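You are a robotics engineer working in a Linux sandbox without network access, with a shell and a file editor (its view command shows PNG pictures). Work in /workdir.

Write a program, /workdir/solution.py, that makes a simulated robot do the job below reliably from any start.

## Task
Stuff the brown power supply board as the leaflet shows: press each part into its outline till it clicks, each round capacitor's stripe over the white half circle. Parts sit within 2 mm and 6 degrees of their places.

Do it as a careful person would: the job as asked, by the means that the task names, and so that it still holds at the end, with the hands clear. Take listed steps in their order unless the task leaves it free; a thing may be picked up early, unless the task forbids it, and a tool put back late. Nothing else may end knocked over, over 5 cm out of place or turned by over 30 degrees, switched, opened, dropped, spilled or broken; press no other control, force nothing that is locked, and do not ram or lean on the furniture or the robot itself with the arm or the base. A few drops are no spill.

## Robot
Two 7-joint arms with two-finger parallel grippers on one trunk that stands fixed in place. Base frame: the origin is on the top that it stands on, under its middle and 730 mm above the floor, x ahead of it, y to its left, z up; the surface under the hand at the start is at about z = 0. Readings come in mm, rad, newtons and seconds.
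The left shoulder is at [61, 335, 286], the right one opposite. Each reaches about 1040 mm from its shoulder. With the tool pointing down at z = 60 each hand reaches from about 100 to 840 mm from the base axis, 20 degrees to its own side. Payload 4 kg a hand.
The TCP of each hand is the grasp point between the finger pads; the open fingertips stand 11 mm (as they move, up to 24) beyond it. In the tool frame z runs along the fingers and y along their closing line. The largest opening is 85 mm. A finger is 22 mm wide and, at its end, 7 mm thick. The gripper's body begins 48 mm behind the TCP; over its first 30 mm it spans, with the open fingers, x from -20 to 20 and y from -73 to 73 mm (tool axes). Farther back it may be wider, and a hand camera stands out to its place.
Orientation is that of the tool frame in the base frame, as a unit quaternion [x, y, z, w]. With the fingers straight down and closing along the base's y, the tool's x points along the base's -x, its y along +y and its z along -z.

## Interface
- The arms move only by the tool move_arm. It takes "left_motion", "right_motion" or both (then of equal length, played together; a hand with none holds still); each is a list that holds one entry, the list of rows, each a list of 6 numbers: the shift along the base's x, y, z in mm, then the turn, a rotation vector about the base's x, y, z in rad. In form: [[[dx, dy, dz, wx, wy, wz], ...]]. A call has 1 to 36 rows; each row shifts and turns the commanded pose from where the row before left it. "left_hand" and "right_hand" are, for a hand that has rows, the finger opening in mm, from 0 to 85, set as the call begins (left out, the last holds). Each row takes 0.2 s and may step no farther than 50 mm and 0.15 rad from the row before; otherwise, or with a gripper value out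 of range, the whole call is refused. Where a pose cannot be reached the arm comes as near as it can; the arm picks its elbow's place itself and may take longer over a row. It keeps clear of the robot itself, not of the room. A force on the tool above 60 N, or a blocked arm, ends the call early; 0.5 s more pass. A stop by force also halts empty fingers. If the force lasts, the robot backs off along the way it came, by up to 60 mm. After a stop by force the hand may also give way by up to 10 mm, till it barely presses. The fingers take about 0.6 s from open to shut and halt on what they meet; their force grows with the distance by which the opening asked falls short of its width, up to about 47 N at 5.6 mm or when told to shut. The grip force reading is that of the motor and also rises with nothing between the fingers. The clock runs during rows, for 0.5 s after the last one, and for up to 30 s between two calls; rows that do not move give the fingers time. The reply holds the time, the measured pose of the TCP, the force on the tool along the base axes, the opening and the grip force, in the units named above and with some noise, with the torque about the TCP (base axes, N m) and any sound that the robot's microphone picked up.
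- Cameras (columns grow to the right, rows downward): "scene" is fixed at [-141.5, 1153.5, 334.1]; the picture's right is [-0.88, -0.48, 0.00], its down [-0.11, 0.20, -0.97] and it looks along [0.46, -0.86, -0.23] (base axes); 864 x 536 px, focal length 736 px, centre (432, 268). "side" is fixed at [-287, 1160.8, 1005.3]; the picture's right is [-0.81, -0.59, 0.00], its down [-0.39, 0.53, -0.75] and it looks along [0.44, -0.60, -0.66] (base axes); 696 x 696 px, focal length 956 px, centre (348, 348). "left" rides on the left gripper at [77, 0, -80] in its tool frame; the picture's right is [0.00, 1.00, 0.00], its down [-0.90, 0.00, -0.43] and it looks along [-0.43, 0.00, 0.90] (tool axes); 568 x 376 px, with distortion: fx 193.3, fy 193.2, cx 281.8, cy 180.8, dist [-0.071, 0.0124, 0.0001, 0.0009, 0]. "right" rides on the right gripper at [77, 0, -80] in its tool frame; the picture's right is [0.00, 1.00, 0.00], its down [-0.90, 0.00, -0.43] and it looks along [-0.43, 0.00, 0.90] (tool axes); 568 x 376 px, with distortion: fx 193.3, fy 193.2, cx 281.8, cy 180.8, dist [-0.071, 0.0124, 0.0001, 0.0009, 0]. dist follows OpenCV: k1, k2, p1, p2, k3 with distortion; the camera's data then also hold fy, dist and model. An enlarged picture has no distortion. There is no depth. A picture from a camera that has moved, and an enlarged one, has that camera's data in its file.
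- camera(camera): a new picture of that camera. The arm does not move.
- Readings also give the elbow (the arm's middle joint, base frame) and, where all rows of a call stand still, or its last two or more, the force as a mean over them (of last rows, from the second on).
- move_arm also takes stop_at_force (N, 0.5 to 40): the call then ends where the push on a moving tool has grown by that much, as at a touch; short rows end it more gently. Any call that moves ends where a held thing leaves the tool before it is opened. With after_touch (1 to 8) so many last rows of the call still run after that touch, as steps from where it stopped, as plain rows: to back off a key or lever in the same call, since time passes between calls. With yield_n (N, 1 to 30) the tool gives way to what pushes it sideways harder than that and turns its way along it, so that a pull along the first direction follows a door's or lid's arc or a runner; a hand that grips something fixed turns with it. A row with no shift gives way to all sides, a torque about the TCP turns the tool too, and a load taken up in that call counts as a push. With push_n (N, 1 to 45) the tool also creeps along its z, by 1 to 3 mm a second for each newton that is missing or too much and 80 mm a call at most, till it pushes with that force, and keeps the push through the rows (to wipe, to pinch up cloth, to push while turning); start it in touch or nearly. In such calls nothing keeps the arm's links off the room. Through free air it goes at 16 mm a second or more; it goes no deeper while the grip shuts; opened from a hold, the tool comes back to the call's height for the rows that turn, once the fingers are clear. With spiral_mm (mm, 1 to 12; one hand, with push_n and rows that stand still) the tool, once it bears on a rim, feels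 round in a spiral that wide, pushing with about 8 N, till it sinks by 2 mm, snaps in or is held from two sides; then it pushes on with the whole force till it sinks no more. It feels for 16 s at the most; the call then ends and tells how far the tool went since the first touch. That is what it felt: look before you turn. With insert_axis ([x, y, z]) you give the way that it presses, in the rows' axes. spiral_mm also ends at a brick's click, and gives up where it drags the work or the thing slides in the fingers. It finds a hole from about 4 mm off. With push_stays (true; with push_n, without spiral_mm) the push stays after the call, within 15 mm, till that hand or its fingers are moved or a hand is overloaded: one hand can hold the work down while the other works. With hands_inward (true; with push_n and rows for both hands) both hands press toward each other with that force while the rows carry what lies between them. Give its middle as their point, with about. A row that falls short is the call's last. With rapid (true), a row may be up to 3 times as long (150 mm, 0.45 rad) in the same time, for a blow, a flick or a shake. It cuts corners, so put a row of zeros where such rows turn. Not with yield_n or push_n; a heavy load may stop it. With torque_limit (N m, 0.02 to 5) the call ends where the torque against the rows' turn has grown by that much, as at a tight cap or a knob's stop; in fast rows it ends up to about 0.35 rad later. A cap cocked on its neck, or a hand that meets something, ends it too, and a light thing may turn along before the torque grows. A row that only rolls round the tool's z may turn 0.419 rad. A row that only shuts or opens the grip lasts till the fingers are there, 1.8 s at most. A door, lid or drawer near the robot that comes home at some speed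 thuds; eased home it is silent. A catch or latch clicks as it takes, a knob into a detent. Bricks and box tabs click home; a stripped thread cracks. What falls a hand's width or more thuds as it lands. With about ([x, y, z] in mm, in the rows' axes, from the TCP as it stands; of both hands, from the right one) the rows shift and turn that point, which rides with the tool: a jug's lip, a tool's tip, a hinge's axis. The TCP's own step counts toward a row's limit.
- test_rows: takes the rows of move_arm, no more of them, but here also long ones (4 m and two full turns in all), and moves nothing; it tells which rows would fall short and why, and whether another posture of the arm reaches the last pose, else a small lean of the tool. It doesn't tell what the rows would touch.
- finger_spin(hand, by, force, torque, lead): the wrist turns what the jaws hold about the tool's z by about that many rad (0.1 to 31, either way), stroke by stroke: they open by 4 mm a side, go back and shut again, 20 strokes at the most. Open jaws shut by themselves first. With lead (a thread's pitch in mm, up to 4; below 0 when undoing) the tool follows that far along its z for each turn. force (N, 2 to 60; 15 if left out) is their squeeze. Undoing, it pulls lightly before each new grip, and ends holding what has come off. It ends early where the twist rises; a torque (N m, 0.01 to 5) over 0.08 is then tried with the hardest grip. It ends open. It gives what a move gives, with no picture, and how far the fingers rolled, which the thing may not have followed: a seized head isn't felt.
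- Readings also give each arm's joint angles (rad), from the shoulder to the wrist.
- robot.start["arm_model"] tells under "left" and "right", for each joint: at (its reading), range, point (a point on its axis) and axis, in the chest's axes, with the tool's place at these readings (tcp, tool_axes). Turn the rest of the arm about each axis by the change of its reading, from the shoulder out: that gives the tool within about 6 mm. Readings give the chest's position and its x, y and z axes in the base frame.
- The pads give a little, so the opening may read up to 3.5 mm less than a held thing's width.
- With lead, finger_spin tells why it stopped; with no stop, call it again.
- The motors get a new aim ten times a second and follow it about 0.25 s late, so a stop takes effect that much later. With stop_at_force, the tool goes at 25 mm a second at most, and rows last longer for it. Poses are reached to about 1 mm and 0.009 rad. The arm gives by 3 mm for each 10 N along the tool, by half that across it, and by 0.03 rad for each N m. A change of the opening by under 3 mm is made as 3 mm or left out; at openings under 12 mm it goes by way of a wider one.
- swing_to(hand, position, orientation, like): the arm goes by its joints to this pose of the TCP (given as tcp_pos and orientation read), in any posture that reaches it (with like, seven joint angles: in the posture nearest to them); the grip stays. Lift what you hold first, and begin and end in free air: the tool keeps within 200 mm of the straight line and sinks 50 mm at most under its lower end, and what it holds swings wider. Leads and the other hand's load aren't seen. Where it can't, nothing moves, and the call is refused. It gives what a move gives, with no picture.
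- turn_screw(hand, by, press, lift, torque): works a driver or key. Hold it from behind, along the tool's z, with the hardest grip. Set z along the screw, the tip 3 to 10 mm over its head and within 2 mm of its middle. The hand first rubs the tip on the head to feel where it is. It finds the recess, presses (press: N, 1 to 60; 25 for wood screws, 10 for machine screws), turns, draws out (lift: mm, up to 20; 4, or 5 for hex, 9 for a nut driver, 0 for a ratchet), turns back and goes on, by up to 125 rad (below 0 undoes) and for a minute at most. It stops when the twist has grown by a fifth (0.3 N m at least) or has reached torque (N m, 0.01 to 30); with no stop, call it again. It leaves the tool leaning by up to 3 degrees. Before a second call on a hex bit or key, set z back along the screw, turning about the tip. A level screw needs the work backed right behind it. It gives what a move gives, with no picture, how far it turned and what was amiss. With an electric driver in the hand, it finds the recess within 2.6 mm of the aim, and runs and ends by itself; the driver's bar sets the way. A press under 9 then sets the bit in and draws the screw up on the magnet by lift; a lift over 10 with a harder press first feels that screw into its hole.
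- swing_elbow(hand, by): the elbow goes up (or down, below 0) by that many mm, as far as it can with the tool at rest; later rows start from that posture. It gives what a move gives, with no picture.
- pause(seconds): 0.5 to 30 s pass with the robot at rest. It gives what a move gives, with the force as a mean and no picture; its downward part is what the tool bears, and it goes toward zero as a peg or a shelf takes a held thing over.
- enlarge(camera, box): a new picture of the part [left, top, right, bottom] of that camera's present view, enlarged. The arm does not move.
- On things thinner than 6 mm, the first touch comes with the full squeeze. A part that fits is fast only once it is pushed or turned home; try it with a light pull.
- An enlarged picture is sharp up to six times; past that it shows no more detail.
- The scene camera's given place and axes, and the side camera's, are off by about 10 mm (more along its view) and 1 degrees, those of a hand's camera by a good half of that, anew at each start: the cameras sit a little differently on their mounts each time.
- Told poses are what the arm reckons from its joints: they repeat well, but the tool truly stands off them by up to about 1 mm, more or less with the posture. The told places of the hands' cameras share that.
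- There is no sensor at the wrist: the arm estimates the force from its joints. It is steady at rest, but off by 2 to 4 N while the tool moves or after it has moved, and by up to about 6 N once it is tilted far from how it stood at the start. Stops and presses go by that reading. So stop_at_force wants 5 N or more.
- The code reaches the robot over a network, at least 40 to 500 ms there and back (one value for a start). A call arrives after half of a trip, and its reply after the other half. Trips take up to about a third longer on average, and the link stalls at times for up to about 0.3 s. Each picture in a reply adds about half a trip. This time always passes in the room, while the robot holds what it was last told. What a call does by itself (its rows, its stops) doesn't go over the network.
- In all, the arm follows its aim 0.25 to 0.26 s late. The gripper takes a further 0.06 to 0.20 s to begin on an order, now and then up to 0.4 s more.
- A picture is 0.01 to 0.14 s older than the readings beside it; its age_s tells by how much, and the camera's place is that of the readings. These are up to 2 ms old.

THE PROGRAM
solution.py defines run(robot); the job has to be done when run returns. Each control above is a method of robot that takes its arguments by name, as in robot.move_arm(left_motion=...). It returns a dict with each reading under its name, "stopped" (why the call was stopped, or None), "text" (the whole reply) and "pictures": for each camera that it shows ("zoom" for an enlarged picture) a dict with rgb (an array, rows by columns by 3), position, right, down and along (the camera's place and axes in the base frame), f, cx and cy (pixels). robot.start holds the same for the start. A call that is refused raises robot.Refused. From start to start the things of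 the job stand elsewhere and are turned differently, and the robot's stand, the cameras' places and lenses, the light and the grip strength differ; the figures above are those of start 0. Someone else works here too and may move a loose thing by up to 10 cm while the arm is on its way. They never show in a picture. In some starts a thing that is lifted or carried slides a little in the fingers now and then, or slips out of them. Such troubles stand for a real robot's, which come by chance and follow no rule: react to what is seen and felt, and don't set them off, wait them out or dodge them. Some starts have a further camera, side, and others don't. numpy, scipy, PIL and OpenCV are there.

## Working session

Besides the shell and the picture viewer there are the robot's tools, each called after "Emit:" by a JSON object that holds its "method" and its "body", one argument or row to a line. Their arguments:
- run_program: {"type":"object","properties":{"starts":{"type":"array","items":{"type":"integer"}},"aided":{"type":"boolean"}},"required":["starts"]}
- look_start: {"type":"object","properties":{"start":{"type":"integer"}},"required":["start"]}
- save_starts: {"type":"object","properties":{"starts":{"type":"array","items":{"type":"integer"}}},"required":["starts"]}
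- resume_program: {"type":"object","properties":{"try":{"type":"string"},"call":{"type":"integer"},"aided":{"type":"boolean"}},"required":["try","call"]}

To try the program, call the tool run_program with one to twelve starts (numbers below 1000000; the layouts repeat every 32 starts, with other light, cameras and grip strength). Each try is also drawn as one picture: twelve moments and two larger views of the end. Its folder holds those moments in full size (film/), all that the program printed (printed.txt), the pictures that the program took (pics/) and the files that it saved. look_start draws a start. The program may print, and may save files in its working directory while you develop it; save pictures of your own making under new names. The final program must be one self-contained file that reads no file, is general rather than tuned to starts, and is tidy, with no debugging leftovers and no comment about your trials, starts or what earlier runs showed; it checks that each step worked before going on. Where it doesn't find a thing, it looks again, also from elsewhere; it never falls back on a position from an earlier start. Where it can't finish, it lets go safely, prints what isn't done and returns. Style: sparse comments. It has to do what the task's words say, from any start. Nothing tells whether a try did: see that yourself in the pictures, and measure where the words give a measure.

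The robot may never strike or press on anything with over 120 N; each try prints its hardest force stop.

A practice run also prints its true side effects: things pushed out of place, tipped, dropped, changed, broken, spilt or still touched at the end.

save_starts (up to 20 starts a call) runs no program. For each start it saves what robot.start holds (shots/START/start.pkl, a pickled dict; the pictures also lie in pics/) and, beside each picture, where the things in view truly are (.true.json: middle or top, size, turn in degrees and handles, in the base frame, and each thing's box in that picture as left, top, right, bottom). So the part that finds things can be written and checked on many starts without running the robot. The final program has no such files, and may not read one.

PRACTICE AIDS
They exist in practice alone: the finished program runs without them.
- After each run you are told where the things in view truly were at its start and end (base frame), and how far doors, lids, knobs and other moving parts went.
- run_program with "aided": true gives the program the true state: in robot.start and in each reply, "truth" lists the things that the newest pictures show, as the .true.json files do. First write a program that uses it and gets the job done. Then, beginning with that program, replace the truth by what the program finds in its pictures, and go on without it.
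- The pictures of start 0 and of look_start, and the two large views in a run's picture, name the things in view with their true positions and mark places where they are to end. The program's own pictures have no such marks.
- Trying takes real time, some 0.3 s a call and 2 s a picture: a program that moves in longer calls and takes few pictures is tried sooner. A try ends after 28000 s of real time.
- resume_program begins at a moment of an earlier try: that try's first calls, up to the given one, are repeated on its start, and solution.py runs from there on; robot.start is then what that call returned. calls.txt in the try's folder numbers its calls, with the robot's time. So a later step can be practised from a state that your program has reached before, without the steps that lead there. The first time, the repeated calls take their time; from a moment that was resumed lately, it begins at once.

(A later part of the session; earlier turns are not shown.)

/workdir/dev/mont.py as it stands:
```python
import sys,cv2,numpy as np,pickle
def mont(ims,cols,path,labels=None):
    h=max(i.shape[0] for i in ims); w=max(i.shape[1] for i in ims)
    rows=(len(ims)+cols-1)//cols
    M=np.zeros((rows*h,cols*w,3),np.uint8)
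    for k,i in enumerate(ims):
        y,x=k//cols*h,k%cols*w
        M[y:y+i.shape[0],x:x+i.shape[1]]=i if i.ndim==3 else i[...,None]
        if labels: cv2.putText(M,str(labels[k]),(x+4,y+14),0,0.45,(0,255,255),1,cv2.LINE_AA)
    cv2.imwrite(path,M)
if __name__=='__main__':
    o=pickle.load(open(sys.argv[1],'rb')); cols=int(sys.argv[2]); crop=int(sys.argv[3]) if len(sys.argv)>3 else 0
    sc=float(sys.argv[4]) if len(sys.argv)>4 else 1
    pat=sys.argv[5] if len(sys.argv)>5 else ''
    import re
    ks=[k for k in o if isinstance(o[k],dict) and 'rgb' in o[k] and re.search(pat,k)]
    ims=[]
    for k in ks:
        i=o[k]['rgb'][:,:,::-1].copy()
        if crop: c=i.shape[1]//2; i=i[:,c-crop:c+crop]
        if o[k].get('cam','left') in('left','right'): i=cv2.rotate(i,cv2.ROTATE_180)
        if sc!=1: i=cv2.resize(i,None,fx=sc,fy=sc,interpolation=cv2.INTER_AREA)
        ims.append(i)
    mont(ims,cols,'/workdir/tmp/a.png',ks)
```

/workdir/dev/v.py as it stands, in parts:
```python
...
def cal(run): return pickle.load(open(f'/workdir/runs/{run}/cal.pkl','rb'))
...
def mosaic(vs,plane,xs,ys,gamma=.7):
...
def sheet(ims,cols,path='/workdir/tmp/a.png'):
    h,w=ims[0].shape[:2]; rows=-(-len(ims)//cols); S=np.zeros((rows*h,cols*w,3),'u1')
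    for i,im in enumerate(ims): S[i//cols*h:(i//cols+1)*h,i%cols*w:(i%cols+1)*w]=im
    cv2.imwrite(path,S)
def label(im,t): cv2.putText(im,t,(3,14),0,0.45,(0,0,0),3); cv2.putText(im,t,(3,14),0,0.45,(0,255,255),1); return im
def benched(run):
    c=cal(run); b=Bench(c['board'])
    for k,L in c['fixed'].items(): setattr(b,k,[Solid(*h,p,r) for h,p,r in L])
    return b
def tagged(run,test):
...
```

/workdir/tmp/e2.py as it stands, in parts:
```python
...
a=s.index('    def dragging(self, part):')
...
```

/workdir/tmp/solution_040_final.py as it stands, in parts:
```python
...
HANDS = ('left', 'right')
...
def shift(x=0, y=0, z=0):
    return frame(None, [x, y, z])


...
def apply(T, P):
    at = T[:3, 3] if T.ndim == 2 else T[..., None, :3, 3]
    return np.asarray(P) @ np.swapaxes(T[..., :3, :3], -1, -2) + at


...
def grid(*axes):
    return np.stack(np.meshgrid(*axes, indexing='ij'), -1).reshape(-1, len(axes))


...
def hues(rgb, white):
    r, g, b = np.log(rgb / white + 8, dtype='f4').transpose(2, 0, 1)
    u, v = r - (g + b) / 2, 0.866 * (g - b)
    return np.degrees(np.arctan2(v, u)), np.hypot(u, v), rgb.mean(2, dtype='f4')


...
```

```bash
cd /workdir && md5sum solution.py && cp solution.py tmp/solution_040_final.py && ls runs/040_start25 | head; ls runs/040_start25/pics | wc -l; head -c 1500 runs/040_start25/calls.txt; cat dev/mock.py | head -120; cat dev/hooks.py; cat dev/endcheck.py; cat dev/v.py
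```

```text
f5d9b6fab19186163f98368293fc685b  solution.py
calls.txt
film
film.png
pics
printed.txt
solution.py
880
1 0.8 s move_arm
2 3.0 s swing_to
3 3.1 s camera
4 4.1 s move_arm
5 6.1 s swing_to
6 7.3 s pause
7 7.4 s enlarge
8 7.6 s enlarge
9 7.9 s enlarge
10 8.1 s enlarge
11 8.3 s enlarge
12 8.6 s enlarge
13 20.2 s swing_to
14 23.0 s swing_to
15 24.1 s pause
16 24.3 s enlarge
17 24.5 s enlarge
18 24.7 s enlarge
19 24.9 s enlarge
20 25.2 s enlarge
21 25.4 s enlarge
22 30.6 s swing_to
23 31.7 s pause
24 31.9 s enlarge
25 32.1 s enlarge
26 32.3 s enlarge
27 32.5 s enlarge
28 34.6 s move_arm
29 38.1 s swing_to
30 39.2 s pause
31 39.4 s enlarge
32 39.6 s enlarge
33 49.4 s swing_to
34 53.3 s swing_to
35 54.4 s pause
36 54.5 s enlarge
37 54.8 s enlarge
38 59.6 s swing_to
39 60.7 s pause
40 60.9 s enlarge
41 65.8 s swing_to
42 66.9 s pause
43 67.0 s enlarge
44 67.3 s enlarge
45 67.5 s enlarge
46 67.7 s enlarge
47 68.0 s camera
48 70.5 s swing_to
49 71.7 s pause
50 71.8 s enlarge
51 72.0 s enlarge
52 72.3 s enlarge
53 72.5 s enlarge
54 72.7 s camera
55 74.9 s swing_to
56 76.0 s pause
57 76.2 s enlarge
58 76.4 s enlarge
59 76.7 s enlarge
60 76.9 s enlarge
61 77.1 s camera
62 80.2 s swing_to
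63 81.4 s pause
64 81.5 s enlarge
65 81.8 s enlarge
66 82.0 s enlarge
67 82.2 s enlarge
68 82.4 s camera
69 85.9 s swing_to
70 87.0 s pause
71 87.2 s enlarge
72 87.4 s enlarge
73 87.6 s enlarge
74 87.8 s enlarge
75 88.1 s camera
76 90.7 s swing_to
77 91.9 s pause
78 92.0 s enlarge
79 92.2 s enlarge
80 92.5 s enlarge
81 92.7 s enlarge
82 92.9 s camera
83 95.5 s swing_to
84 96.7 s pause
85 96.8 s enlarge
86 97exec(open('/workdir/dev/v.py').read())
_TAG=['']
def trace(*a): pass
def keep(*a): pass
def versus(*a): return ''
VERB=os.environ.get('V')
def debug(*a):
    if VERB or a[0] in ('==','TROUBLE','stand','recover'): print(*a,flush=True)
class Mock:
    class Refused(Exception): pass
    def __init__(self,s):
        self.start=pickle.load(open(f'/workdir/shots/{s}/start.pkl','rb')); self.st=dict(self.start); self.st.setdefault('stopped',None); self.width=20; self.t=0
        self.chain={h:Chain(self.start['arm_model'][h],self.start['chest position']) for h in HANDS}; self.worst=99
    def put(self,h,q):
        T=self.chain[h].forward(q)[0][0]; self.st=dict(self.st)
        self.st.update({h+'_joint angles':list(q),h+'_tcp_pos':list(T[:3,3]),h+'_orientation':list(Rot.from_matrix(T[:3,:3]).as_quat())})
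    def out(self,dt,stopped=None,text=''):
        self.t+=dt; self.st=dict(self.st,time=self.t,stopped=stopped,text=text); return self.st
    def swing_to(self,hand,position,orientation,like): self.put(hand,np.array(like)); return self.out(3)
    def pause(self,seconds): return self.out(seconds)
    def move_arm(self,**k):
        h='left' if 'left_motion' in k else 'right'; q=np.array(self.st[h+'_joint angles']); T=self.chain[h].forward(q)[0][0]; rows=k[h+'_motion'][0]
        assert 1<=len(rows)<=36
        for r in rows:
            assert norm(r[:3])<=50 and norm(r[3:])<=.15,r
            T=nudged(T,r); q,ok=self.chain[h].solve(T,q,margin=0.0); q=q[0]
            if not ok[0]: print('   falls short',h,T[:3,3],q)
        self.put(h,q)
        if h+'_hand' in k: self.st[h+'_grip_width']=k[h+'_hand'] or self.width
        if 'spiral_mm' in k: return self.out(5,'it sank','heard: snap')
        return self.out(.2*len(rows)+.5)
def run_mock(s):
    rig,b,pl=planning(s); m=Mock(s); rig=Rig(m); job=Job(rig); rig.room=b.room(); job.bench=b; job.scout=Scout(rig,b); job.planner=Planner(rig,b)
    def glance(hand,place,reach):
        v=View(None,1,(0,0),rig.pose(hand)@rig.mount[hand]); v.tool=rig.pose(hand); return v
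    rig.glance=glance
    Part.offset=0*Z; b.track=lambda views,part,*a,**k:[Part(part.kind,part.pose,1.0)]
    g=job.grip
    def grip(hand,width): m.width=width-.3; return g(hand,width)
    job.grip=grip
    def revisit(part): b.loose.append(part); return part
    job.revisit=revisit
    def search(found,rounds=6): return found()
    job.scout.search=search
    for slot in SLOTS:
        try: job.stuff(slot)
        except Hopeless as e: print('HOPELESS',e); b.seated.append(Part(KINDS[slot[0]],b.seat(slot)))
    job.finish(); print('done',s,'time',round(m.t),'cpu',round(time.process_time()))
if __name__=='__main__':
    for s in map(int,sys.argv[1:]): run_mock(s)


import time as _time, pickle as _pickle
_LOG = open('log.txt', 'w')
_TRACE = open('trace.txt', 'w')
_TAG = ['']
_TRUTH = [None]
_N = [0]
np.set_printoptions(suppress=True, precision=2, linewidth=250)


def debug(*a):
    print(*a, file=_LOG, flush=True)


def trace(name, arguments, state):
    _N[0] += 1
    hand = arguments.get('hand') or ('left' if 'left_motion' in arguments else 'right' if 'right_motion' in arguments else 'left')
    rows = np.array(arguments.get(hand + '_motion', [[[0] * 6]]))[0]
    print(_N[0], state['time'], name, hand, len(rows), rows.sum(0), {k: v for k, v in arguments.items() if 'motion' not in k and k not in ('hand', 'like', 'orientation', 'position')},
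          state[hand + '_tcp_pos'], state[hand + '_contact_force'], state[hand + '_grip_width'], state['stopped'],
          [l for l in state['text'].splitlines() if 'heard' in l or 'first touch' in l or 'short' in l], file=_TRACE, flush=True)


def _packed(view):
    d = dict(view.__dict__); d['raw'] = [(s.half, s.pose, s.radius) for s in d.pop('solids')]
    return d


def record(view, reply):
    _N[0] += 1
    _TRUTH[0] = reply.get('truth')
    view.tag, view.n, view.truth = _TAG[0], _N[0], reply.get('truth')
    with open('views.pkl', 'ab') as f:
        _pickle.dump(_packed(view), f)


def keep(part, views, prior):
    with open('fits.pkl', 'ab') as f:
        _pickle.dump((_TAG[0], _N[0], part.kind.label, part.pose, part.score, [(v.n, v.slack) for v in views], prior.pose), f)


def versus(part):
    truth = _TRUTH[0]
    if isinstance(truth, dict):
        truth = truth.get('things')
    best = min([t for t in truth or [] if t['name'] == part.kind.name], key=lambda t: norm(part.middle - t['centre']), default=None)
    return '#%d' % _N[0] + ('' if best is None else ' err %s' % (apply(part.pose, (part.kind.hull.min(0) + part.kind.hull.max(0)) / 2) - best['centre']).round(1))


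def dump(job):
    rig = job.rig
    _pickle.dump(dict(mount=rig.mount, board=job.bench.board, white=rig.white, loose=[(p.kind.label, p.pose, p.score) for p in job.bench.loose], fixed={k: [(s.half, s.pose, s.radius) for s in getattr(job.bench, k)] for k in ('pads', 'leaflet')}, n=_N[0]), open('cal.pkl', 'wb'))
    debug('lacking', job.scout.lacking(), '#', _N[0], 't', rig.state['time'])
exec(open('/workdir/dev/v.py').read())
ims=[]
for d in sorted(glob.glob('/workdir/runs/%s_*'%sys.argv[1])):
    run=os.path.basename(d); b=benched(run); F=[f for f in fits(run) if f[0]=='seated']
    last=[f for f in F if f[2]=='brown'][-1:]+[f for f in F if f[2]=='sink'][-2:]
    V=views_n(run,[f[5][0][0] for f in last])
    for f in last:
        ims.append(label(draw(V[f[5][0][0]],KINDS[f[2]],f[6],size=215,zoom=0.95),run[4:]))
sheet(ims,6)
import sys,os,glob,pickle,time
_src=''.join(open(f).read() for f in sorted(glob.glob('/workdir/src/[a-z]_*.py')))
open('/tmp/_all.py','w').write(_src)
exec(compile(_src,'/tmp/_all.py','exec'))
sys.path.insert(0,'/workdir/dev')
from mont import mont
np.set_printoptions(suppress=True,precision=2,linewidth=200)
def debug(*a): print(*a)
def record(*a): pass
def load(run):
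    vs=[]
    with open(f'/workdir/runs/{run}/views.pkl','rb') as f:
        while True:
            try: d=pickle.load(f)
            except EOFError: break
            v=View.__new__(View); v.__dict__.update(d); vs.append(v)
            if 'raw' in d: v.solids=[Solid(*h,p,r) for h,p,r in d['raw']]
            if 'balls' in d:
                v.solids=[x.moved(v.tool) for x in hand_solids(v.opening)]+FRAME_SOLIDS
                for (P,r),h in zip(v.balls,HANDS):
                    P=P[0]; v.solids+=[Solid(r, r, (-r, norm(P[b] - P[a]) + r), aimed(P[b] - P[a], X + 0.3 * Y, P[a])) for a, b, r in [(0, 7, 52), (7, 13, 46)]+[(13,17,60)]*(h!=v.hand)]
    return vs
def cal(run): return pickle.load(open(f'/workdir/runs/{run}/cal.pkl','rb'))
def upright(v,size=376,gamma=.7):
    d=v.pixels(v.pose[:3,3]+v.pose[:3,:3]@np.r_[(np.array([284,188])-v.centre)/v.f,1]*170+[[0,0,0],[0,0,10]]); d=d[1]-d[0]
    a=np.degrees(np.arctan2(d[0],-d[1])) if norm(d)>8 else 0
    M=cv2.getRotationMatrix2D((284,188),a,size/376); M[0,2]-=284-size/2; M[1,2]-=188-size/2
    return M
def draw(v,shape,T,size=376,gamma=.7,zoom=1,col=(0,0,255),center=None):
    P=apply(T,shape.middle) if center is None else center
    eye=v.pose[:3,3]; far=norm(P-eye); sc=size/(2*shape.reach+10)*zoom
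    C=View(None,sc*far,(size/2,size/2),aimed(P-eye,-Z+0.05*v.pose[:3,1],eye))
    st=(np.arange(size)-size/2)/C.f; rays=grid(st,st,[1])[:,[1,0,2]].reshape(size,size,3)@C.pose[:3,:3].T
    im=cv2.remap(v.rgb,v.pixels(eye+rays).astype('f4'),None,cv2.INTER_CUBIC); im=np.ascontiguousarray((255*(im[...,::-1]/255)**gamma).astype('u1'))
    e=shape.aspect((eye-P)@T[:3,:3],30)[1]
    for p in C.pixels(apply(T,e[:,:3])): cv2.circle(im,(int(p[0]*16),int(p[1]*16)),12,col,-1,cv2.LINE_AA,4)
    return im
def lying(kind,c,yaw,tilt=90):
    R=turn(Z,yaw-90*kind.round)@turn(X,tilt)@(turn(Z,90) if kind.round else np.eye(4))
    return shift(*c)@R@shift(*-(kind.middle-[0,0,2]))
def crop(v,P,reach,size=300,gamma=.7):
    eye=v.pose[:3,3]; far=norm(P-eye); sc=size/(2*reach)
    C=View(None,sc*far,(size/2,size/2),aimed(P-eye,-Z+0.05*v.pose[:3,1],eye))
    st=(np.arange(size)-size/2)/C.f; rays=grid(st,st,[1])[:,[1,0,2]].reshape(size,size,3)@C.pose[:3,:3].T
    im=cv2.remap(v.rgb,v.pixels(eye+rays).astype('f4'),None,cv2.INTER_CUBIC); return np.ascontiguousarray((255*(im[...,::-1]/255)**gamma).astype('u1'))
def mosaic(vs,plane,xs,ys,gamma=.7):
    G=apply(plane,grid(xs,ys,[0])).reshape(len(xs),len(ys),3)
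    out=np.zeros(G.shape,'u1'); best=np.full(G.shape[:2],1e9)
    for v in vs:
        im,seen=v.flat(plane,xs,ys)
        eye=v.pose[:3,3]; d=norm(G[...,:2]-eye[:2],axis=2)
        s=G[::4,::4]; hid=np.zeros(s.shape[:2],bool)
        for so in [x.moved(v.tool,3) for x in hand_solids(v.opening)[:8]]+FRAME_SOLIDS: hid|=so.entry(eye,s-eye)<1
        hid=cv2.resize(hid.astype('u1'),G.shape[1::-1],interpolation=0)
        d=d+1000.*hid+(2000 if v.f<300 else 0)
        m=seen&(d<best); out[m]=im[m]; best[m]=d[m]
    return np.ascontiguousarray((255*(out[::-1,::-1,::-1]/255)**gamma).astype('u1'))
def wire(v,solids,gamma=.55,cols=[(0,0,255),(0,255,0),(255,0,0),(255,0,255),(0,200,255)],im=None):
    if im is None: im=np.ascontiguousarray((255*(v.rgb[...,::-1]/255)**gamma).astype('u1'))
    for k,s in enumerate(solids):
        C=grid(*[(-h,h) for h in s.half])
        for i in range(8):
            for b in (1,2,4):
                if not i&b:
                    L=np.linspace(C[i],C[i|b],max(2,int(norm(C[i]-C[i|b])/(900/v.f)))); W=apply(s.pose,L); W=W[(W-v.pose[:3,3])@v.pose[:3,2]>20]
                    for p in v.pixels(W):
                        if abs(p).max()<2000: cv2.circle(im,(int(p[0]*16),int(p[1]*16)),10,cols[k%len(cols)],-1,cv2.LINE_AA,4)
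    return im

import json
def truth(s):
    out={}
    for f in glob.glob(f'/workdir/shots/{s}/pics/*.true.json'):
        for t in json.load(open(f))['things']: out[(t['name'],tuple(t['centre']))]=t
    names={k.name:key for key,k in KINDS.items()}
    return [(names[t['name']],t) for t in out.values() if t['name'] in names]
def whiten(vs):
    for h in HANDS:
        mine=[v for v in vs if v.hand==h]
        px=np.vstack([cv2.blur(v.rgb,(5,5))[::8,::8] for v in mine]); hu,sa,br=hues(px,np.ones(3)); w=np.median(px[(sa<0.2)&(br>70)&(br<235)],0)
        for v in mine: v.white=w/w.mean()
def surveyed(s,run='017'):
    r='%s_start%d'%(run,s); vs=[v for v in load(r) if v.tag.startswith('survey')]; whiten(vs)
    b=Bench(cal(r)['board']); tiles=[v for v in vs if v.f>300]
    b.find_pads(tiles); b.find_leaflet([v for v in vs if v.f<300]); return b,tiles,vs
def censused(s,run='020'):
    r='%s_start%d'%(run,s); L=load(r); vs=[v for v in L if v.tag=='survey']; whiten(vs)
    global debug; d=debug; debug=lambda *a:0
    b=Bench(cal(r)['board']); tiles=[v for v in vs if v.f>300]
    b.find_pads(tiles); b.find_leaflet([v for v in vs if v.f<300]); debug=d
    G={}
    for v in L:
        if v.tag.startswith('clue'): G.setdefault(v.tag,[]).append(v)
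    loose=[Part(KINDS[k],T,sc) for k,T,sc in pickle.load(open(f'/workdir/runs/{r}/loose.pkl','rb'))]
    return b,tiles,[(t.split()[2],float(t.split()[3]),np.array(t.split()[4:],float),V) for t,V in G.items()],loose
STARTS=[0,2,4,5,6,7,8,9,11,12]
def allcases(starts=None,name='cases'):
    C=pickle.load(open(f'/workdir/tmp/{name}.pkl','rb'))
    for s in starts or STARTS:
        d,G=pickle.load(open(f'/workdir/tmp/case{s}.pkl','rb')); b=Bench.__new__(Bench); b.__dict__.update(d)
        for c,g in zip([c for c in C if c['s']==s],G): yield c,b,g[3]
class FakeRobot:
    def __init__(self,s): self.start=pickle.load(open(f'/workdir/shots/{s}/start.pkl','rb'))
def planning(s,run='020'):
    d,G=pickle.load(open(f'/workdir/tmp/case{s}.pkl','rb')); b=Bench(d['board']); b.pads,b.leaflet=d['pads'],d['leaflet']
    b.loose=[b.settled(Part(KINDS[k],T,sc)) for k,T,sc in pickle.load(open(f'/workdir/runs/{run}_start{s}/loose.pkl','rb'))]
    rig=Rig(FakeRobot(s)); rig.room=b.room(); return rig,b,Planner(rig,b)
def fits(run):
    out=[]
    with open(f'/workdir/runs/{run}/fits.pkl','rb') as f:
        while True:
            try: out.append(pickle.load(f))
            except EOFError: break
    return out
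def views_n(run,ns):
    out={}
    with open(f'/workdir/runs/{run}/views.pkl','rb') as f:
        while len(out)<len(set(ns)):
            try: d=pickle.load(f)
            except EOFError: break
            if d['n'] in ns:
                v=View.__new__(View); v.__dict__.update(d); v.solids=[Solid(*h,p,r) for h,p,r in d['raw']]; out[d['n']]=v
    return out
def sheet(ims,cols,path='/workdir/tmp/a.png'):
    h,w=ims[0].shape[:2]; rows=-(-len(ims)//cols); S=np.zeros((rows*h,cols*w,3),'u1')
    for i,im in enumerate(ims): S[i//cols*h:(i//cols+1)*h,i%cols*w:(i%cols+1)*w]=im
    cv2.imwrite(path,S)
def label(im,t): cv2.putText(im,t,(3,14),0,0.45,(0,0,0),3); cv2.putText(im,t,(3,14),0,0.45,(0,255,255),1); return im
def benched(run):
    c=cal(run); b=Bench(c['board'])
    for k,L in c['fixed'].items(): setattr(b,k,[Solid(*h,p,r) for h,p,r in L])
    return b
def tagged(run,test):
    out={}
    with open(f'/workdir/runs/{run}/views.pkl','rb') as f:
        last=None
        while True:
            try: d=pickle.load(f)
            except EOFError: break
            if test(d):
                v=View.__new__(View); v.__dict__.update(d); v.solids=[Solid(*h,p,r) for h,p,r in d['raw']]
                out.setdefault(d['tag'],[]).append(v)
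    return out
```

View /workdir/runs/040_start25/film.png

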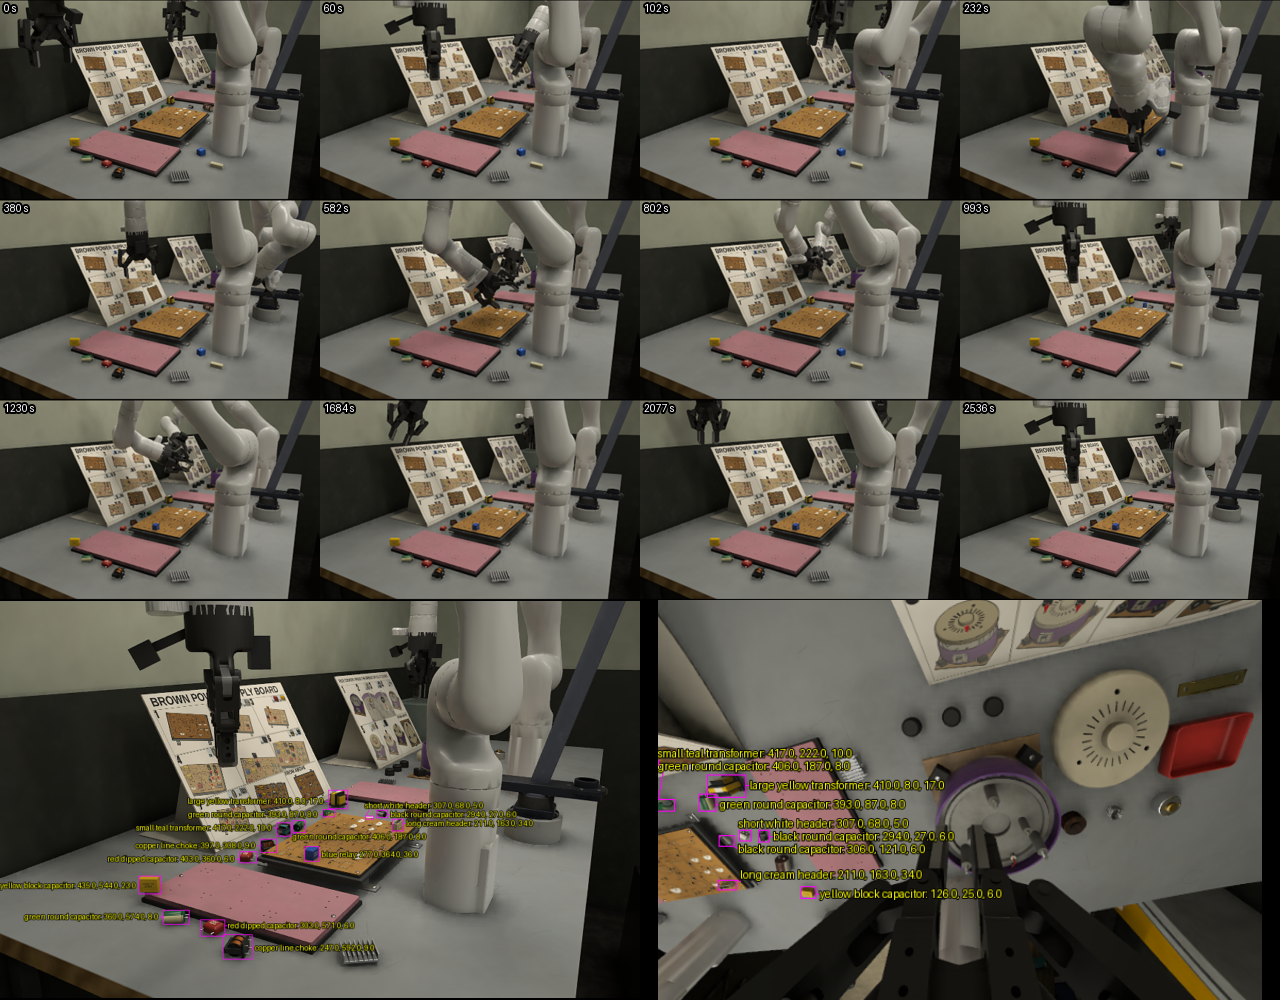

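```bash
cd /workdir && export OMP_NUM_THREADS=1 OPENBLAS_NUM_THREADS=1 && cat build.sh && ls runs/040_start22/pics | tail -8 && ls runs/040_start22/film && cat runs/040_start22/pics/$(ls runs/040_start22/pics | grep json | tail -1); ./build.sh; md5sum solution.py tmp/solution_039_debug.py
```

```text
#!/bin/sh
cd /workdir; cat src/[a-z]_*.py dev/hooks.py $1 > solution.py; python3 -c "import ast;ast.parse(open('solution.py').read())"
988_zoom.json
988_zoom.png
989_zoom.json
989_zoom.png
994_zoom.json
994_zoom.png
995_zoom.json
995_zoom.png
00_0s.png
01_84s.png
02_141s.png
03_282s.png
04_548s.png
05_762s.png
06_1048s.png
07_1294s.png
08_1768s.png
09_2419s.png
10_2685s.png
11_2983s.png
{"position": [429.8, 27.7, 240.0], "right": [-0.5893, 0.0066, 0.8079], "down": [-0.2726, 0.9397, -0.2065], "along": [-0.7606, -0.3419, -0.552], "f": 609.7, "cx": 272.0, "cy": 92.8, "age_s": 0.122}2a01f26f530281117535d9cf70ba35bd  solution.py
2a01f26f530281117535d9cf70ba35bd  tmp/solution_039_debug.py
```

Emit:
{"method": "run_program", "body": {
  "starts": [25]
}}

```text
start 25: the program ran to its end; ended at 4514 s after 2383 calls; force stops 0; side effects: none; picture: runs/041_start25/film.png
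truly, at the start (base frame, mm): short white header middle [307.0, 68.0, 5.0], turned -143.0 degrees; long cream header middle [59.0, 445.0, 5.0], turned 0.0 degrees; blue relay middle [118.0, 398.0, 8.0], turned -118.0 degrees; yellow block capacitor middle [126.0, 25.0, 6.0], turned 68.0 degrees; yellow block capacitor middle [435.0, 544.0, 23.0], turned 27.0 degrees; red dipped capacitor middle [403.0, 360.0, 6.0], turned 108.0 degrees; red dipped capacitor middle [303.0, 571.0, 6.0], turned -5.0 degrees; black round capacitor middle [306.0, 121.0, 6.0], turned 10.0 degrees; black round capacitor middle [294.0, 27.0, 6.0], turned 161.0 degrees; green round capacitor middle [406.0, 187.0, 8.0], turned 100.0 degrees; green round capacitor middle [360.0, 574.0, 8.0], turned -145.0 degrees; green round capacitor middle [393.0, 87.0, 8.0], turned -21.0 degrees; copper line choke middle [247.0, 592.0, 9.0], turned 108.0 degrees; copper line choke middle [397.0, 308.0, 9.0], turned -127.0 degrees; small teal transformer middle [417.0, 222.0, 10.0], turned 180.0 degrees; large yellow transformer middle [397.0, 16.0, 17.0], turned 97.0 degrees
truly, at the end (base frame, mm): short white header middle [329.0, 368.0, 34.0], turned -90.0 degrees; long cream header middle [211.0, 163.0, 34.0], turned 90.0 degrees; blue relay middle [277.0, 364.0, 36.0], turned -90.0 degrees; yellow block capacitor middle [277.0, 326.0, 38.0], turned 90.0 degrees; yellow block capacitor middle [329.0, 332.0, 38.0], turned -90.0 degrees; red dipped capacitor middle [219.0, 278.0, 37.0], turned 90.0 degrees; red dipped capacitor middle [219.0, 362.0, 37.0], turned 90.0 degrees; black round capacitor middle [306.0, 121.0, 6.0], turned 10.0 degrees; black round capacitor middle [294.0, 27.0, 6.0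], turned 161.0 degrees; green round capacitor middle [289.0, 192.0, 41.0], turned -90.0 degrees; green round capacitor middle [289.0, 157.0, 41.0], turned -90.0 degrees; green round capacitor middle [393.0, 87.0, 8.0], turned -21.0 degrees; copper line choke middle [247.0, 592.0, 9.0], turned 108.0 degrees; copper line choke middle [397.0, 308.0, 9.0], turned -127.0 degrees; small teal transformer middle [417.0, 222.0, 10.0], turned 180.0 degrees; large yellow transformer middle [407.0, 15.0, 17.0], turned 97.0 degrees
Stopped: a green round capacitor was not found.
Not seated: green round capacitor, black round capacitor, black round capacitor, copper line choke, copper line choke, large yellow transformer, small teal transformer, big brown round capacitor, finned heat sink, finned heat sink
```

```bash
cd /workdir && export OMP_NUM_THREADS=1 OPENBLAS_NUM_THREADS=1 && head -70 runs/041_start25/log.txt | cut -c1-190; python3 - <<'E'
exec(open('/workdir/dev/v.py').read())
c=cal('041_start25'); print(c['board'])
for k,L in c['fixed'].items():
    for h,p,r in L: print(k,h,p[:3,3],np.degrees(np.arctan2(p[1,0],p[0,0])))
b=benched('041_start25')
G=tagged('041_start25',lambda d:d['tag']=='survey'); vs=G['survey']
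xs,ys=np.arange(0,650,1.),np.arange(-400,750,1.)
im=mosaic([v for v in vs if v.f>300],shift(z=8),xs,ys)
for s in b.pads[::2]+b.leaflet+b.spares:
    C=apply(s.pose,grid(*[(-h,h) for h in s.half])); P=np.c_[ys[-1]-C[:,1],xs[-1]-C[:,0]].astype('i4')
    cv2.polylines(im,[cv2.convexHull(P)],True,(0,0,255),1)
cv2.imwrite('tmp/a.png',im)
E
```

```text
adjust [121] rms 0.11633708171639039 [-0.07 -1.09 -1.86 -0.49  0.85 -0.5  -0.    0.   -0.    0.    0.   -0.   -0.3   3.14 -0.   -0.01 -0.   -0.06] [0. 0. 0. 0. 0. 0.]
adjust [121, 137, 88] rms 0.11317028602845673 [ 1.73 -1.94 -1.18 -0.6   0.71 -0.65 -0.    0.    0.   -0.    0.    0.   -1.52  0.66  0.    0.04 -0.11  0.18] [0.02 0.01 0.06 0.02 0.02 0.02]
adjust [121, 137, 88, 81] rms 0.10421782273234084 [ 1.73 -1.96 -1.18 -0.61  0.71 -0.65  3.1   0.21 -0.96  0.67 -0.51  0.72  0.01  0.01  0.    0.01 -0.02 -0.01] [0.02 0.01 0.06 0.01 0.01 0.02
adjust [121, 137, 88, 81, 53, 42] rms 0.09910624906352228 [ 1.61 -1.96 -1.33 -0.63  0.73 -0.55  3.57  0.22 -1.19  0.68 -0.41  0.89  0.3  -0.08  0.08 -0.04 -0.02 -0.1 ] [0.42 0.2  0.27 0.03 0
pad [378.25  33.25   0.  ] 136.5 268.4999694824219 0.005963220463488243
pad [-224.75   33.25    0.  ] 136.50000000000009 268.49999999999994 0.005963220463488243
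leaflet [101.28 185.62  -2.13] 0.57754856
inspect clue 1 red 3.72 182.3 -177.8 24.0 ['red'] [ 182.27 -177.84   24.  ] red score -0.12 lead -0.12 2 [ 189.15 -170.57   17.28] [ 0.04  1.   -0.05] 129
inspect clue 2 red 3.55 431.9 -65.8 24.0 ['red'] [431.95 -65.82  24.  ] red score 0.36 lead 0.00 3 [428.93 -59.87   9.71] [-0.01  1.   -0.03] 148
inspect clue 3 green 3.37 394.2 86.6 11.0 ['green'] [394.23  86.64  11.  ] green score 0.20 lead 0.13 3 [389.98  87.97   8.06] [ 1.    0.01 -0.01] 170
inspect clue 4 red 3.35 307.0 567.6 11.0 ['red'] [306.99 567.62  11.  ] red score 1.01 lead 0.14 3 [302.7  568.44   5.86] [-0.    1.    0.02] 193
refused right [ 0.87  0.87 -0.01  1.17 -0.64  1.21 -0.93] [ 1.15  1.11 -0.    0.91 -0.83  1.18 -1.28] it found no way there; nothing moved
refused right [ 0.99  0.99 -0.04  1.03 -0.7   1.19 -1.12] [ 1.15  1.11 -0.    0.91 -0.83  1.18 -1.28] it found no way there; nothing moved
refused right [ 1.06  1.05 -0.05  0.97 -0.73  1.18 -1.22] [ 1.15  1.11 -0.    0.91 -0.83  1.18 -1.28] it found no way there; nothing moved
stand the right arm fell short
inspect clue 5 blue 3.33 116.5 399.6 11.0 ['relay'] [116.46 399.56  11.  ] relay score 1.00 lead 0.14 3 [116.24 398.8    7.98] [-0.    1.   -0.01] 226
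inspect clue 6 red 3.21 399.4 359.2 11.0 ['red'] [399.38 359.19  11.  ] red score 0.98 lead 0.20 3 [406.19 360.82   5.78] [ 0.01  1.   -0.  ] 255
inspect clue 7 green 3.10 404.6 186.3 11.0 ['green'] [404.6  186.31  11.  ] green score 0.68 lead 0.20 3 [406.16 184.37   8.01] [ 1.    0.01 -0.  ] 283
inspect clue 8 green 3.05 358.7 571.6 11.0 ['green'] [358.68 571.57  11.  ] green score 0.97 lead 0.32 3 [361.85 574.82   8.1 ] [ 1.    0.02 -0.01] 312
inspect clue 9 teal 2.78 415.9 221.8 11.0 ['teal'] [415.94 221.84  11.  ] teal score 0.14 lead 0.14 2 [417.29 223.21   9.41] [-0.    1.   -0.08] 327
inspect clue 10 yellow 2.52 129.3 24.6 11.0 ['yellow', 'large'] [129.27  24.62  11.  ] yellow score 0.98 lead 0.08 3 [128.96  23.95   6.66] [-0.01 -1.   -0.05] 358
inspect clue 11 red 2.31 181.4 -57.1 24.0 ['red'] [181.4  -57.12  24.  ] red score -0.19 lead -0.19 2 [177.94 -55.96  -2.48] [ 0.03 -0.71 -0.7 ] 392
inspect clue 12 yellow 2.29 435.0 544.5 24.0 ['yellow', 'large'] [435.01 544.51  24.  ] yellow score 1.06 lead 0.11 3 [435.18 543.82  25.11] [ 0.   -0.02  1.  ] 419
inspect clue 13 red 2.27 432.0 -179.3 24.0 ['red'] [ 432.04 -179.27   24.  ] red score 0.42 lead 0.10 3 [ 433.44 -163.01   22.11] [ 0.18  0.06 -0.98] 443
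inspect clue 14 red 2.17 321.3 -58.3 24.0 ['red'] [321.32 -58.32  24.  ] red score 0.19 lead 0.01 2 [336.24 -62.58  10.94] [-0.01  1.    0.04] 456
inspect clue 15 red 2.17 372.0 -180.3 24.0 ['red'] [ 372.   -180.25   24.  ] red score 0.12 lead 0.01 3 [ 374.02 -176.33   18.95] [-0.01 -1.    0.03] 477
inspect clue 16 red 2.15 431.6 -162.4 24.0 ['red'] [ 431.61 -162.44   24.  ] red score 0.13 lead 0.01 3 [ 418.42 -166.2    18.78] [ 0.01 -1.    0.01] 500
inspect clue 17 cream 1.96 64.1 443.4 11.0 ['long', 'short'] [ 64.1  443.44  11.  ] long score 1.07 lead 0.25 3 [ 59.48 442.27   5.11] [0.01 1.   0.  ] 522
inspect clue 18 brown 1.86 178.9 174.5 11.0 ['brown'] [178.95 174.49  11.  ] brown score 0.49 lead 0.02 3 [181.36 190.16  12.56] [ 1.   -0.01  0.  ] 544
inspect clue 19 brown 1.79 227.1 16.6 11.0 ['brown'] [227.06  16.57  11.  ] brown score 0.68 lead 0.08 4 [220.35  23.97  12.62] [ 1.    0.01 -0.01] 580
inspect clue 20 yellow 1.72 404.5 19.5 11.0 ['yellow', 'large'] [404.45  19.51  11.  ] yellow score -0.03 lead -0.03 2 [394.36  20.48  10.35] [-0.02 -0.01 -1.  ] 603
inspect clue 21 yellow 1.67 387.4 14.8 11.0 ['yellow', 'large'] [387.39  14.84  11.  ] yellow score 0.02 lead 0.01 2 [400.27  11.41  16.62] [0.31 0.17 0.94] 619
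inspect clue 22 red 1.64 413.3 -55.9 24.0 ['red'] [413.3  -55.88  24.  ] red score 0.44 lead 0.21 3 [429.86 -62.     9.76] [ 0.03 -1.    0.01] 640
inspect clue 23 brown 1.60 295.4 24.6 11.0 ['brown'] [295.43  24.55  11.  ] brown score -0.05 lead -0.05 2 [303.44  18.82  30.82] [-0.09  0.16  0.98] 652
inspect clue 24 red 1.60 221.6 -56.6 24.0 ['red'] [221.62 -56.59  24.  ] red score -0.08 lead -0.08 2 [215.55 -50.9   25.31] [ 0.98  0.08 -0.16] 675
inspect clue 25 red 1.58 270.7 -64.9 24.0 ['red'] [270.72 -64.85  24.  ] red score -0.11 lead -0.11 2 [265.29 -57.87  25.63] [-0.04 -0.14 -0.99] 696
inspect clue 26 brown 1.54 360.6 171.0 11.0 ['brown'] [360.62 170.97  11.  ] brown score 0.62 lead 0.08 3 [341.36 184.22  29.63] [-0.01  1.    0.03] 719
inspect clue 27 brown 1.49 417.9 210.7 11.0 ['brown'] [417.92 210.71  11.  ] brown score 0.01 lead 0.01 2 [438.92 190.04  15.16] [-0.97 -0.03  0.25] 741
inspect clue 28 brown 1.47 400.9 4.1 11.0 ['brown'] [400.88   4.12  11.  ] brown score 0.15 lead 0.00 2 [390.44  23.63  24.87] [ 0.12  0.71 -0.69] 761
inspect clue 29 brown 1.45 446.6 -66.5 11.0 ['brown'] [446.55 -66.49  11.  ] brown score 0.45 lead 0.01 3 [460.91 -81.    12.52] [0.59 0.81 0.01] 785
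inspect clue 30 brown 1.45 266.3 128.8 11.0 ['brown'] [266.28 128.84  11.  ] brown score 0.15 lead 0.05 3 [276.   111.69  22.03] [ 0.71 -0.7  -0.13] 806
inspect clue 31 red 1.45 179.9 -96.8 24.0 ['red'] [179.91 -96.82  24.  ] red score -0.22 lead -0.22 2 [174.44 -82.31  -5.28] [-0.21  0.3  -0.93] 829
inspect clue 32 red 1.45 433.3 -103.5 24.0 ['red'] [ 433.29 -103.47   24.  ] red score -0.19 lead -0.19 2 [ 444.62 -100.16   26.12] [ 0.98 -0.01  0.18] 848
inspect clue 33 red 1.44 384.3 -63.5 24.0 ['red'] [384.28 -63.49  24.  ] red score 0.18 lead 0.00 2 [367.28 -62.59  10.36] [-0.01 -1.    0.  ] 860
inspect clue 34 red 1.44 433.4 -137.3 24.0 ['red'] [ 433.36 -137.32   24.  ] red score 0.35 lead 0.09 3 [ 433.72 -135.39   22.84] [-0.   -0.05 -1.  ] 880
lacking ['short', 'green', 'black', 'black', 'choke', 'choke', 'large', 'teal', 'sink', 'sink'] # 471 t 879.7
== ('relay', -104, 6) 880 brown [341.36 184.22  29.63] right move cost 8.5 w 40.3 gap 4.5 [0. 0. 1.] down [ 0.01  0.03 -1.  ]
hover score 1.09 [ 2.29 -0.25  0.18] 0.2 #475
approach right [ 0.69  0.18 -0.57] 0.25 [3.8 0.1 0.7] False
grip right 40.3 0.0 41.1 [ 2.9 -0.1  1. ]
inspect revisit ['brown'] [341.36 184.22  29.63] brown score 0.31 lead 0.09 3 [337.44 182.28  43.29] [0.58 0.82 0.02] 930
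TROUBLE 930 a grip missed
== ('relay', -104, 6) 930 relay [116.24 398.8    7.98] right give cost 4.0 w 18.8 gap 4.5 [-1.  0.  0.] down [-0.62  0.33 -0.71]
hover score 0.87 [ 1.91 -0.85 -0.21] 1.0 #497
approach right [-0.41 -0.23  0.  ] 0.19 [ 1.4 -3.1  0.6] False
grip right 18.8 18.7 50.9 [ 1.2 -3.3  0.5]
measure right 1 score 0.97 lead 0.25 [-1.15  2.26 -0.98] 1.6 #507
measure right 2 score 0.97 lead 0.21 [-0.71  1.69  1.39] 0.8 #513
approach left [ 0.11 -0.06  0.02] 0.13 [-1.3  1.3  1.4] False
grip left 18.8 19.1 51.1 [-1.3  1.4  1.5]
measure left 1 score 1.03 lead 1.03 [-0.21 -1.63 -2.11] 0.9 #522
load left score 1.00 [0.1 1.3] [ 0.03  0.09 -0.01] #525
approach left [-0.37 -0.08 -0.27] 0.21 [0.4 0.3 0.9] False
drop [-0.23 -0.1   2.71] [1.6 0.1 1.4] True 
spiral [-0.04 -3.   -0.59] [ 1.1 -0.6  0.2] ['irst touch: [-2.7, -0.1, -3.3]']  hand): it sank and bears again, or is held from two sid 
 push [ 0.2  0.2 -0.1] [-0.5  0.2  5.4] [ 0.   0.  -2.2] None 
 push [ 0.3  0.1 -0.2] [-0.2  1.1 11.6] [-0.3  -0.16 -4.34] None 
 push [ 0.4 -0.1 -0.3] [-0.4  1.  16.7] [-0.63 -0.07 -6.3 ] None 
 push [ 0.4  0.2 -0.4] [-0.5 -0.5 22.7] [-1.05  0.14 -8.28] None 
 push [ 0.3 -0.3 -1.5] [-0.1 -1.  24.8] [ -1.5    0.03 -10.19] None heard: snap
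[[  0.     1.    -0.   271.49]
 [ -1.     0.    -0.   259.73]
 [ -0.     0.     1.    30.38]
 [  0.     0.     0.     1.  ]]
pads [ 68.25 134.25   6.5 ] [ 304.78 -118.52    6.5 ] -89.99403677954378
pads [ 70.75 136.75   3.  ] [ 304.78 -118.52    3.  ] -89.99403677954378
pads [ 68.25 134.25   6.5 ] [304.71 484.48   6.5 ] -89.99403677954376
pads [ 70.75 136.75   3.  ] [304.71 484.48   3.  ] -89.99403677954376
leaflet [210.  10. 150.] [538.53 155.45 126.34] -92.12472379038569
leaflet [210.  99.   1.] [556.05 154.8    1.  ] -92.12472379038569
leaflet [140.   46.5  82.5] [608.51 152.85  82.5 ] -92.12472379038569Traceback (most recent call last):
  File "<stdin>", line 8, in <module>
  File "<string>", line 53, in mosaic
AttributeError: 'View' object has no attribute 'opening'
```

View /workdir/tmp/a.png

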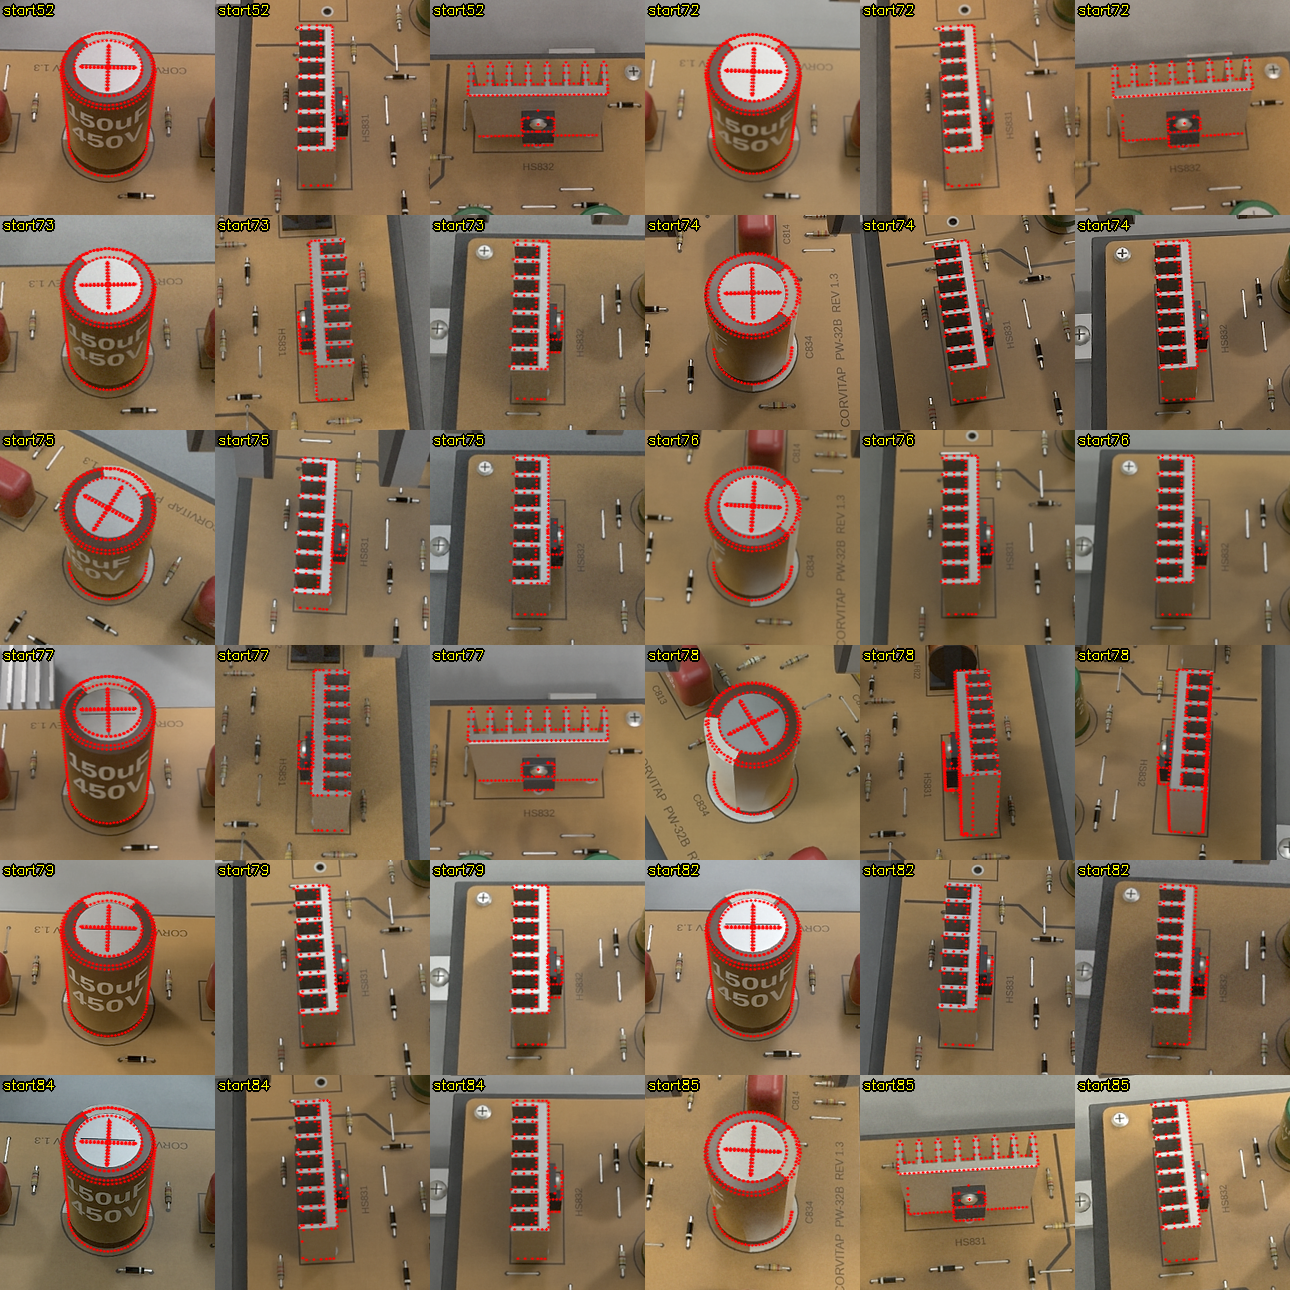

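```bash
cd /workdir && export OMP_NUM_THREADS=1 OPENBLAS_NUM_THREADS=1 && python3 - <<'E'
exec(open('/workdir/dev/v.py').read())
c=cal('041_start25'); print(c['white'])
G=tagged('041_start25',lambda d:d['tag']=='survey'); vs=G['survey']
ims=[]
for h in HANDS:
    mine=[v for v in vs if v.hand==h]
    px=np.vstack([cv2.blur(v.rgb,(5,5))[::8,::8] for v in mine]); hu,sa,br=hues(px,np.ones(3))
    print(h,len(mine),px.shape,np.histogram(sa[(br>70)&(br<235)],np.arange(0,.5,.04))[0],np.histogram(br,np.arange(0,256,20))[0])
    ims+=[label(cv2.resize(v.rgb[...,::-1],(284,188)).copy(),h) for v in mine[:10]]
sheet(ims,5)
for d in sorted(glob.glob('runs/039_*')): print(d,cal(d[5:])['white'])
E
```

```text
{'left': array([1.01, 1.02, 0.97]), 'right': array([1.05, 0.99, 0.95])}
left 20 (956, 71, 3) [20052 11746  4925  1664   382   557   640  3668  3608   690   451   174] [ 2394  5826  2235  3055  8897 23890 15087  2342  2599  1448    85    18]
right 20 (956, 71, 3) [    1     5     6     2    18    18  2046 35253  2457  5605   949   589] [ 1285  3189  2680  4235  9761 22949 17919  2394  1904  1385   167     8]
runs/039_start52 {'left': array([1.04, 0.99, 0.98]), 'right': array([0.98, 1.01, 1.01])}
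runs/039_start72 {'left': array([1.02, 1.02, 0.96]), 'right': array([1.08, 1.  , 0.92])}
runs/039_start73 {'left': array([1.  , 1.02, 0.98]), 'right': array([1.01, 1.01, 0.98])}
runs/039_start74 {'left': array([1.  , 1.01, 0.99]), 'right': array([1.04, 1.01, 0.95])}
runs/039_start75 {'left': array([0.96, 1.02, 1.02]), 'right': array([0.96, 1.01, 1.03])}
runs/039_start76 {'left': array([0.99, 1.03, 0.98]), 'right': array([1.  , 1.02, 0.98])}
runs/039_start77 {'left': array([1.01, 1.01, 0.98]), 'right': array([0.98, 1.01, 1.01])}
runs/039_start78 {'left': array([0.95, 1.03, 1.03]), 'right': array([0.99, 1.01, 1.  ])}
runs/039_start79 {'left': array([1.03, 1.02, 0.96]), 'right': array([1.  , 1.02, 0.98])}
runs/039_start82 {'left': array([0.98, 1.01, 1.01]), 'right': array([1.01, 1.  , 0.99])}
runs/039_start84 {'left': array([0.92, 1.03, 1.05]), 'right': array([1.01, 1.01, 0.97])}
runs/039_start85 {'left': array([0.95, 1.04, 1.01]), 'right': array([1.03, 1.03, 0.94])}
```

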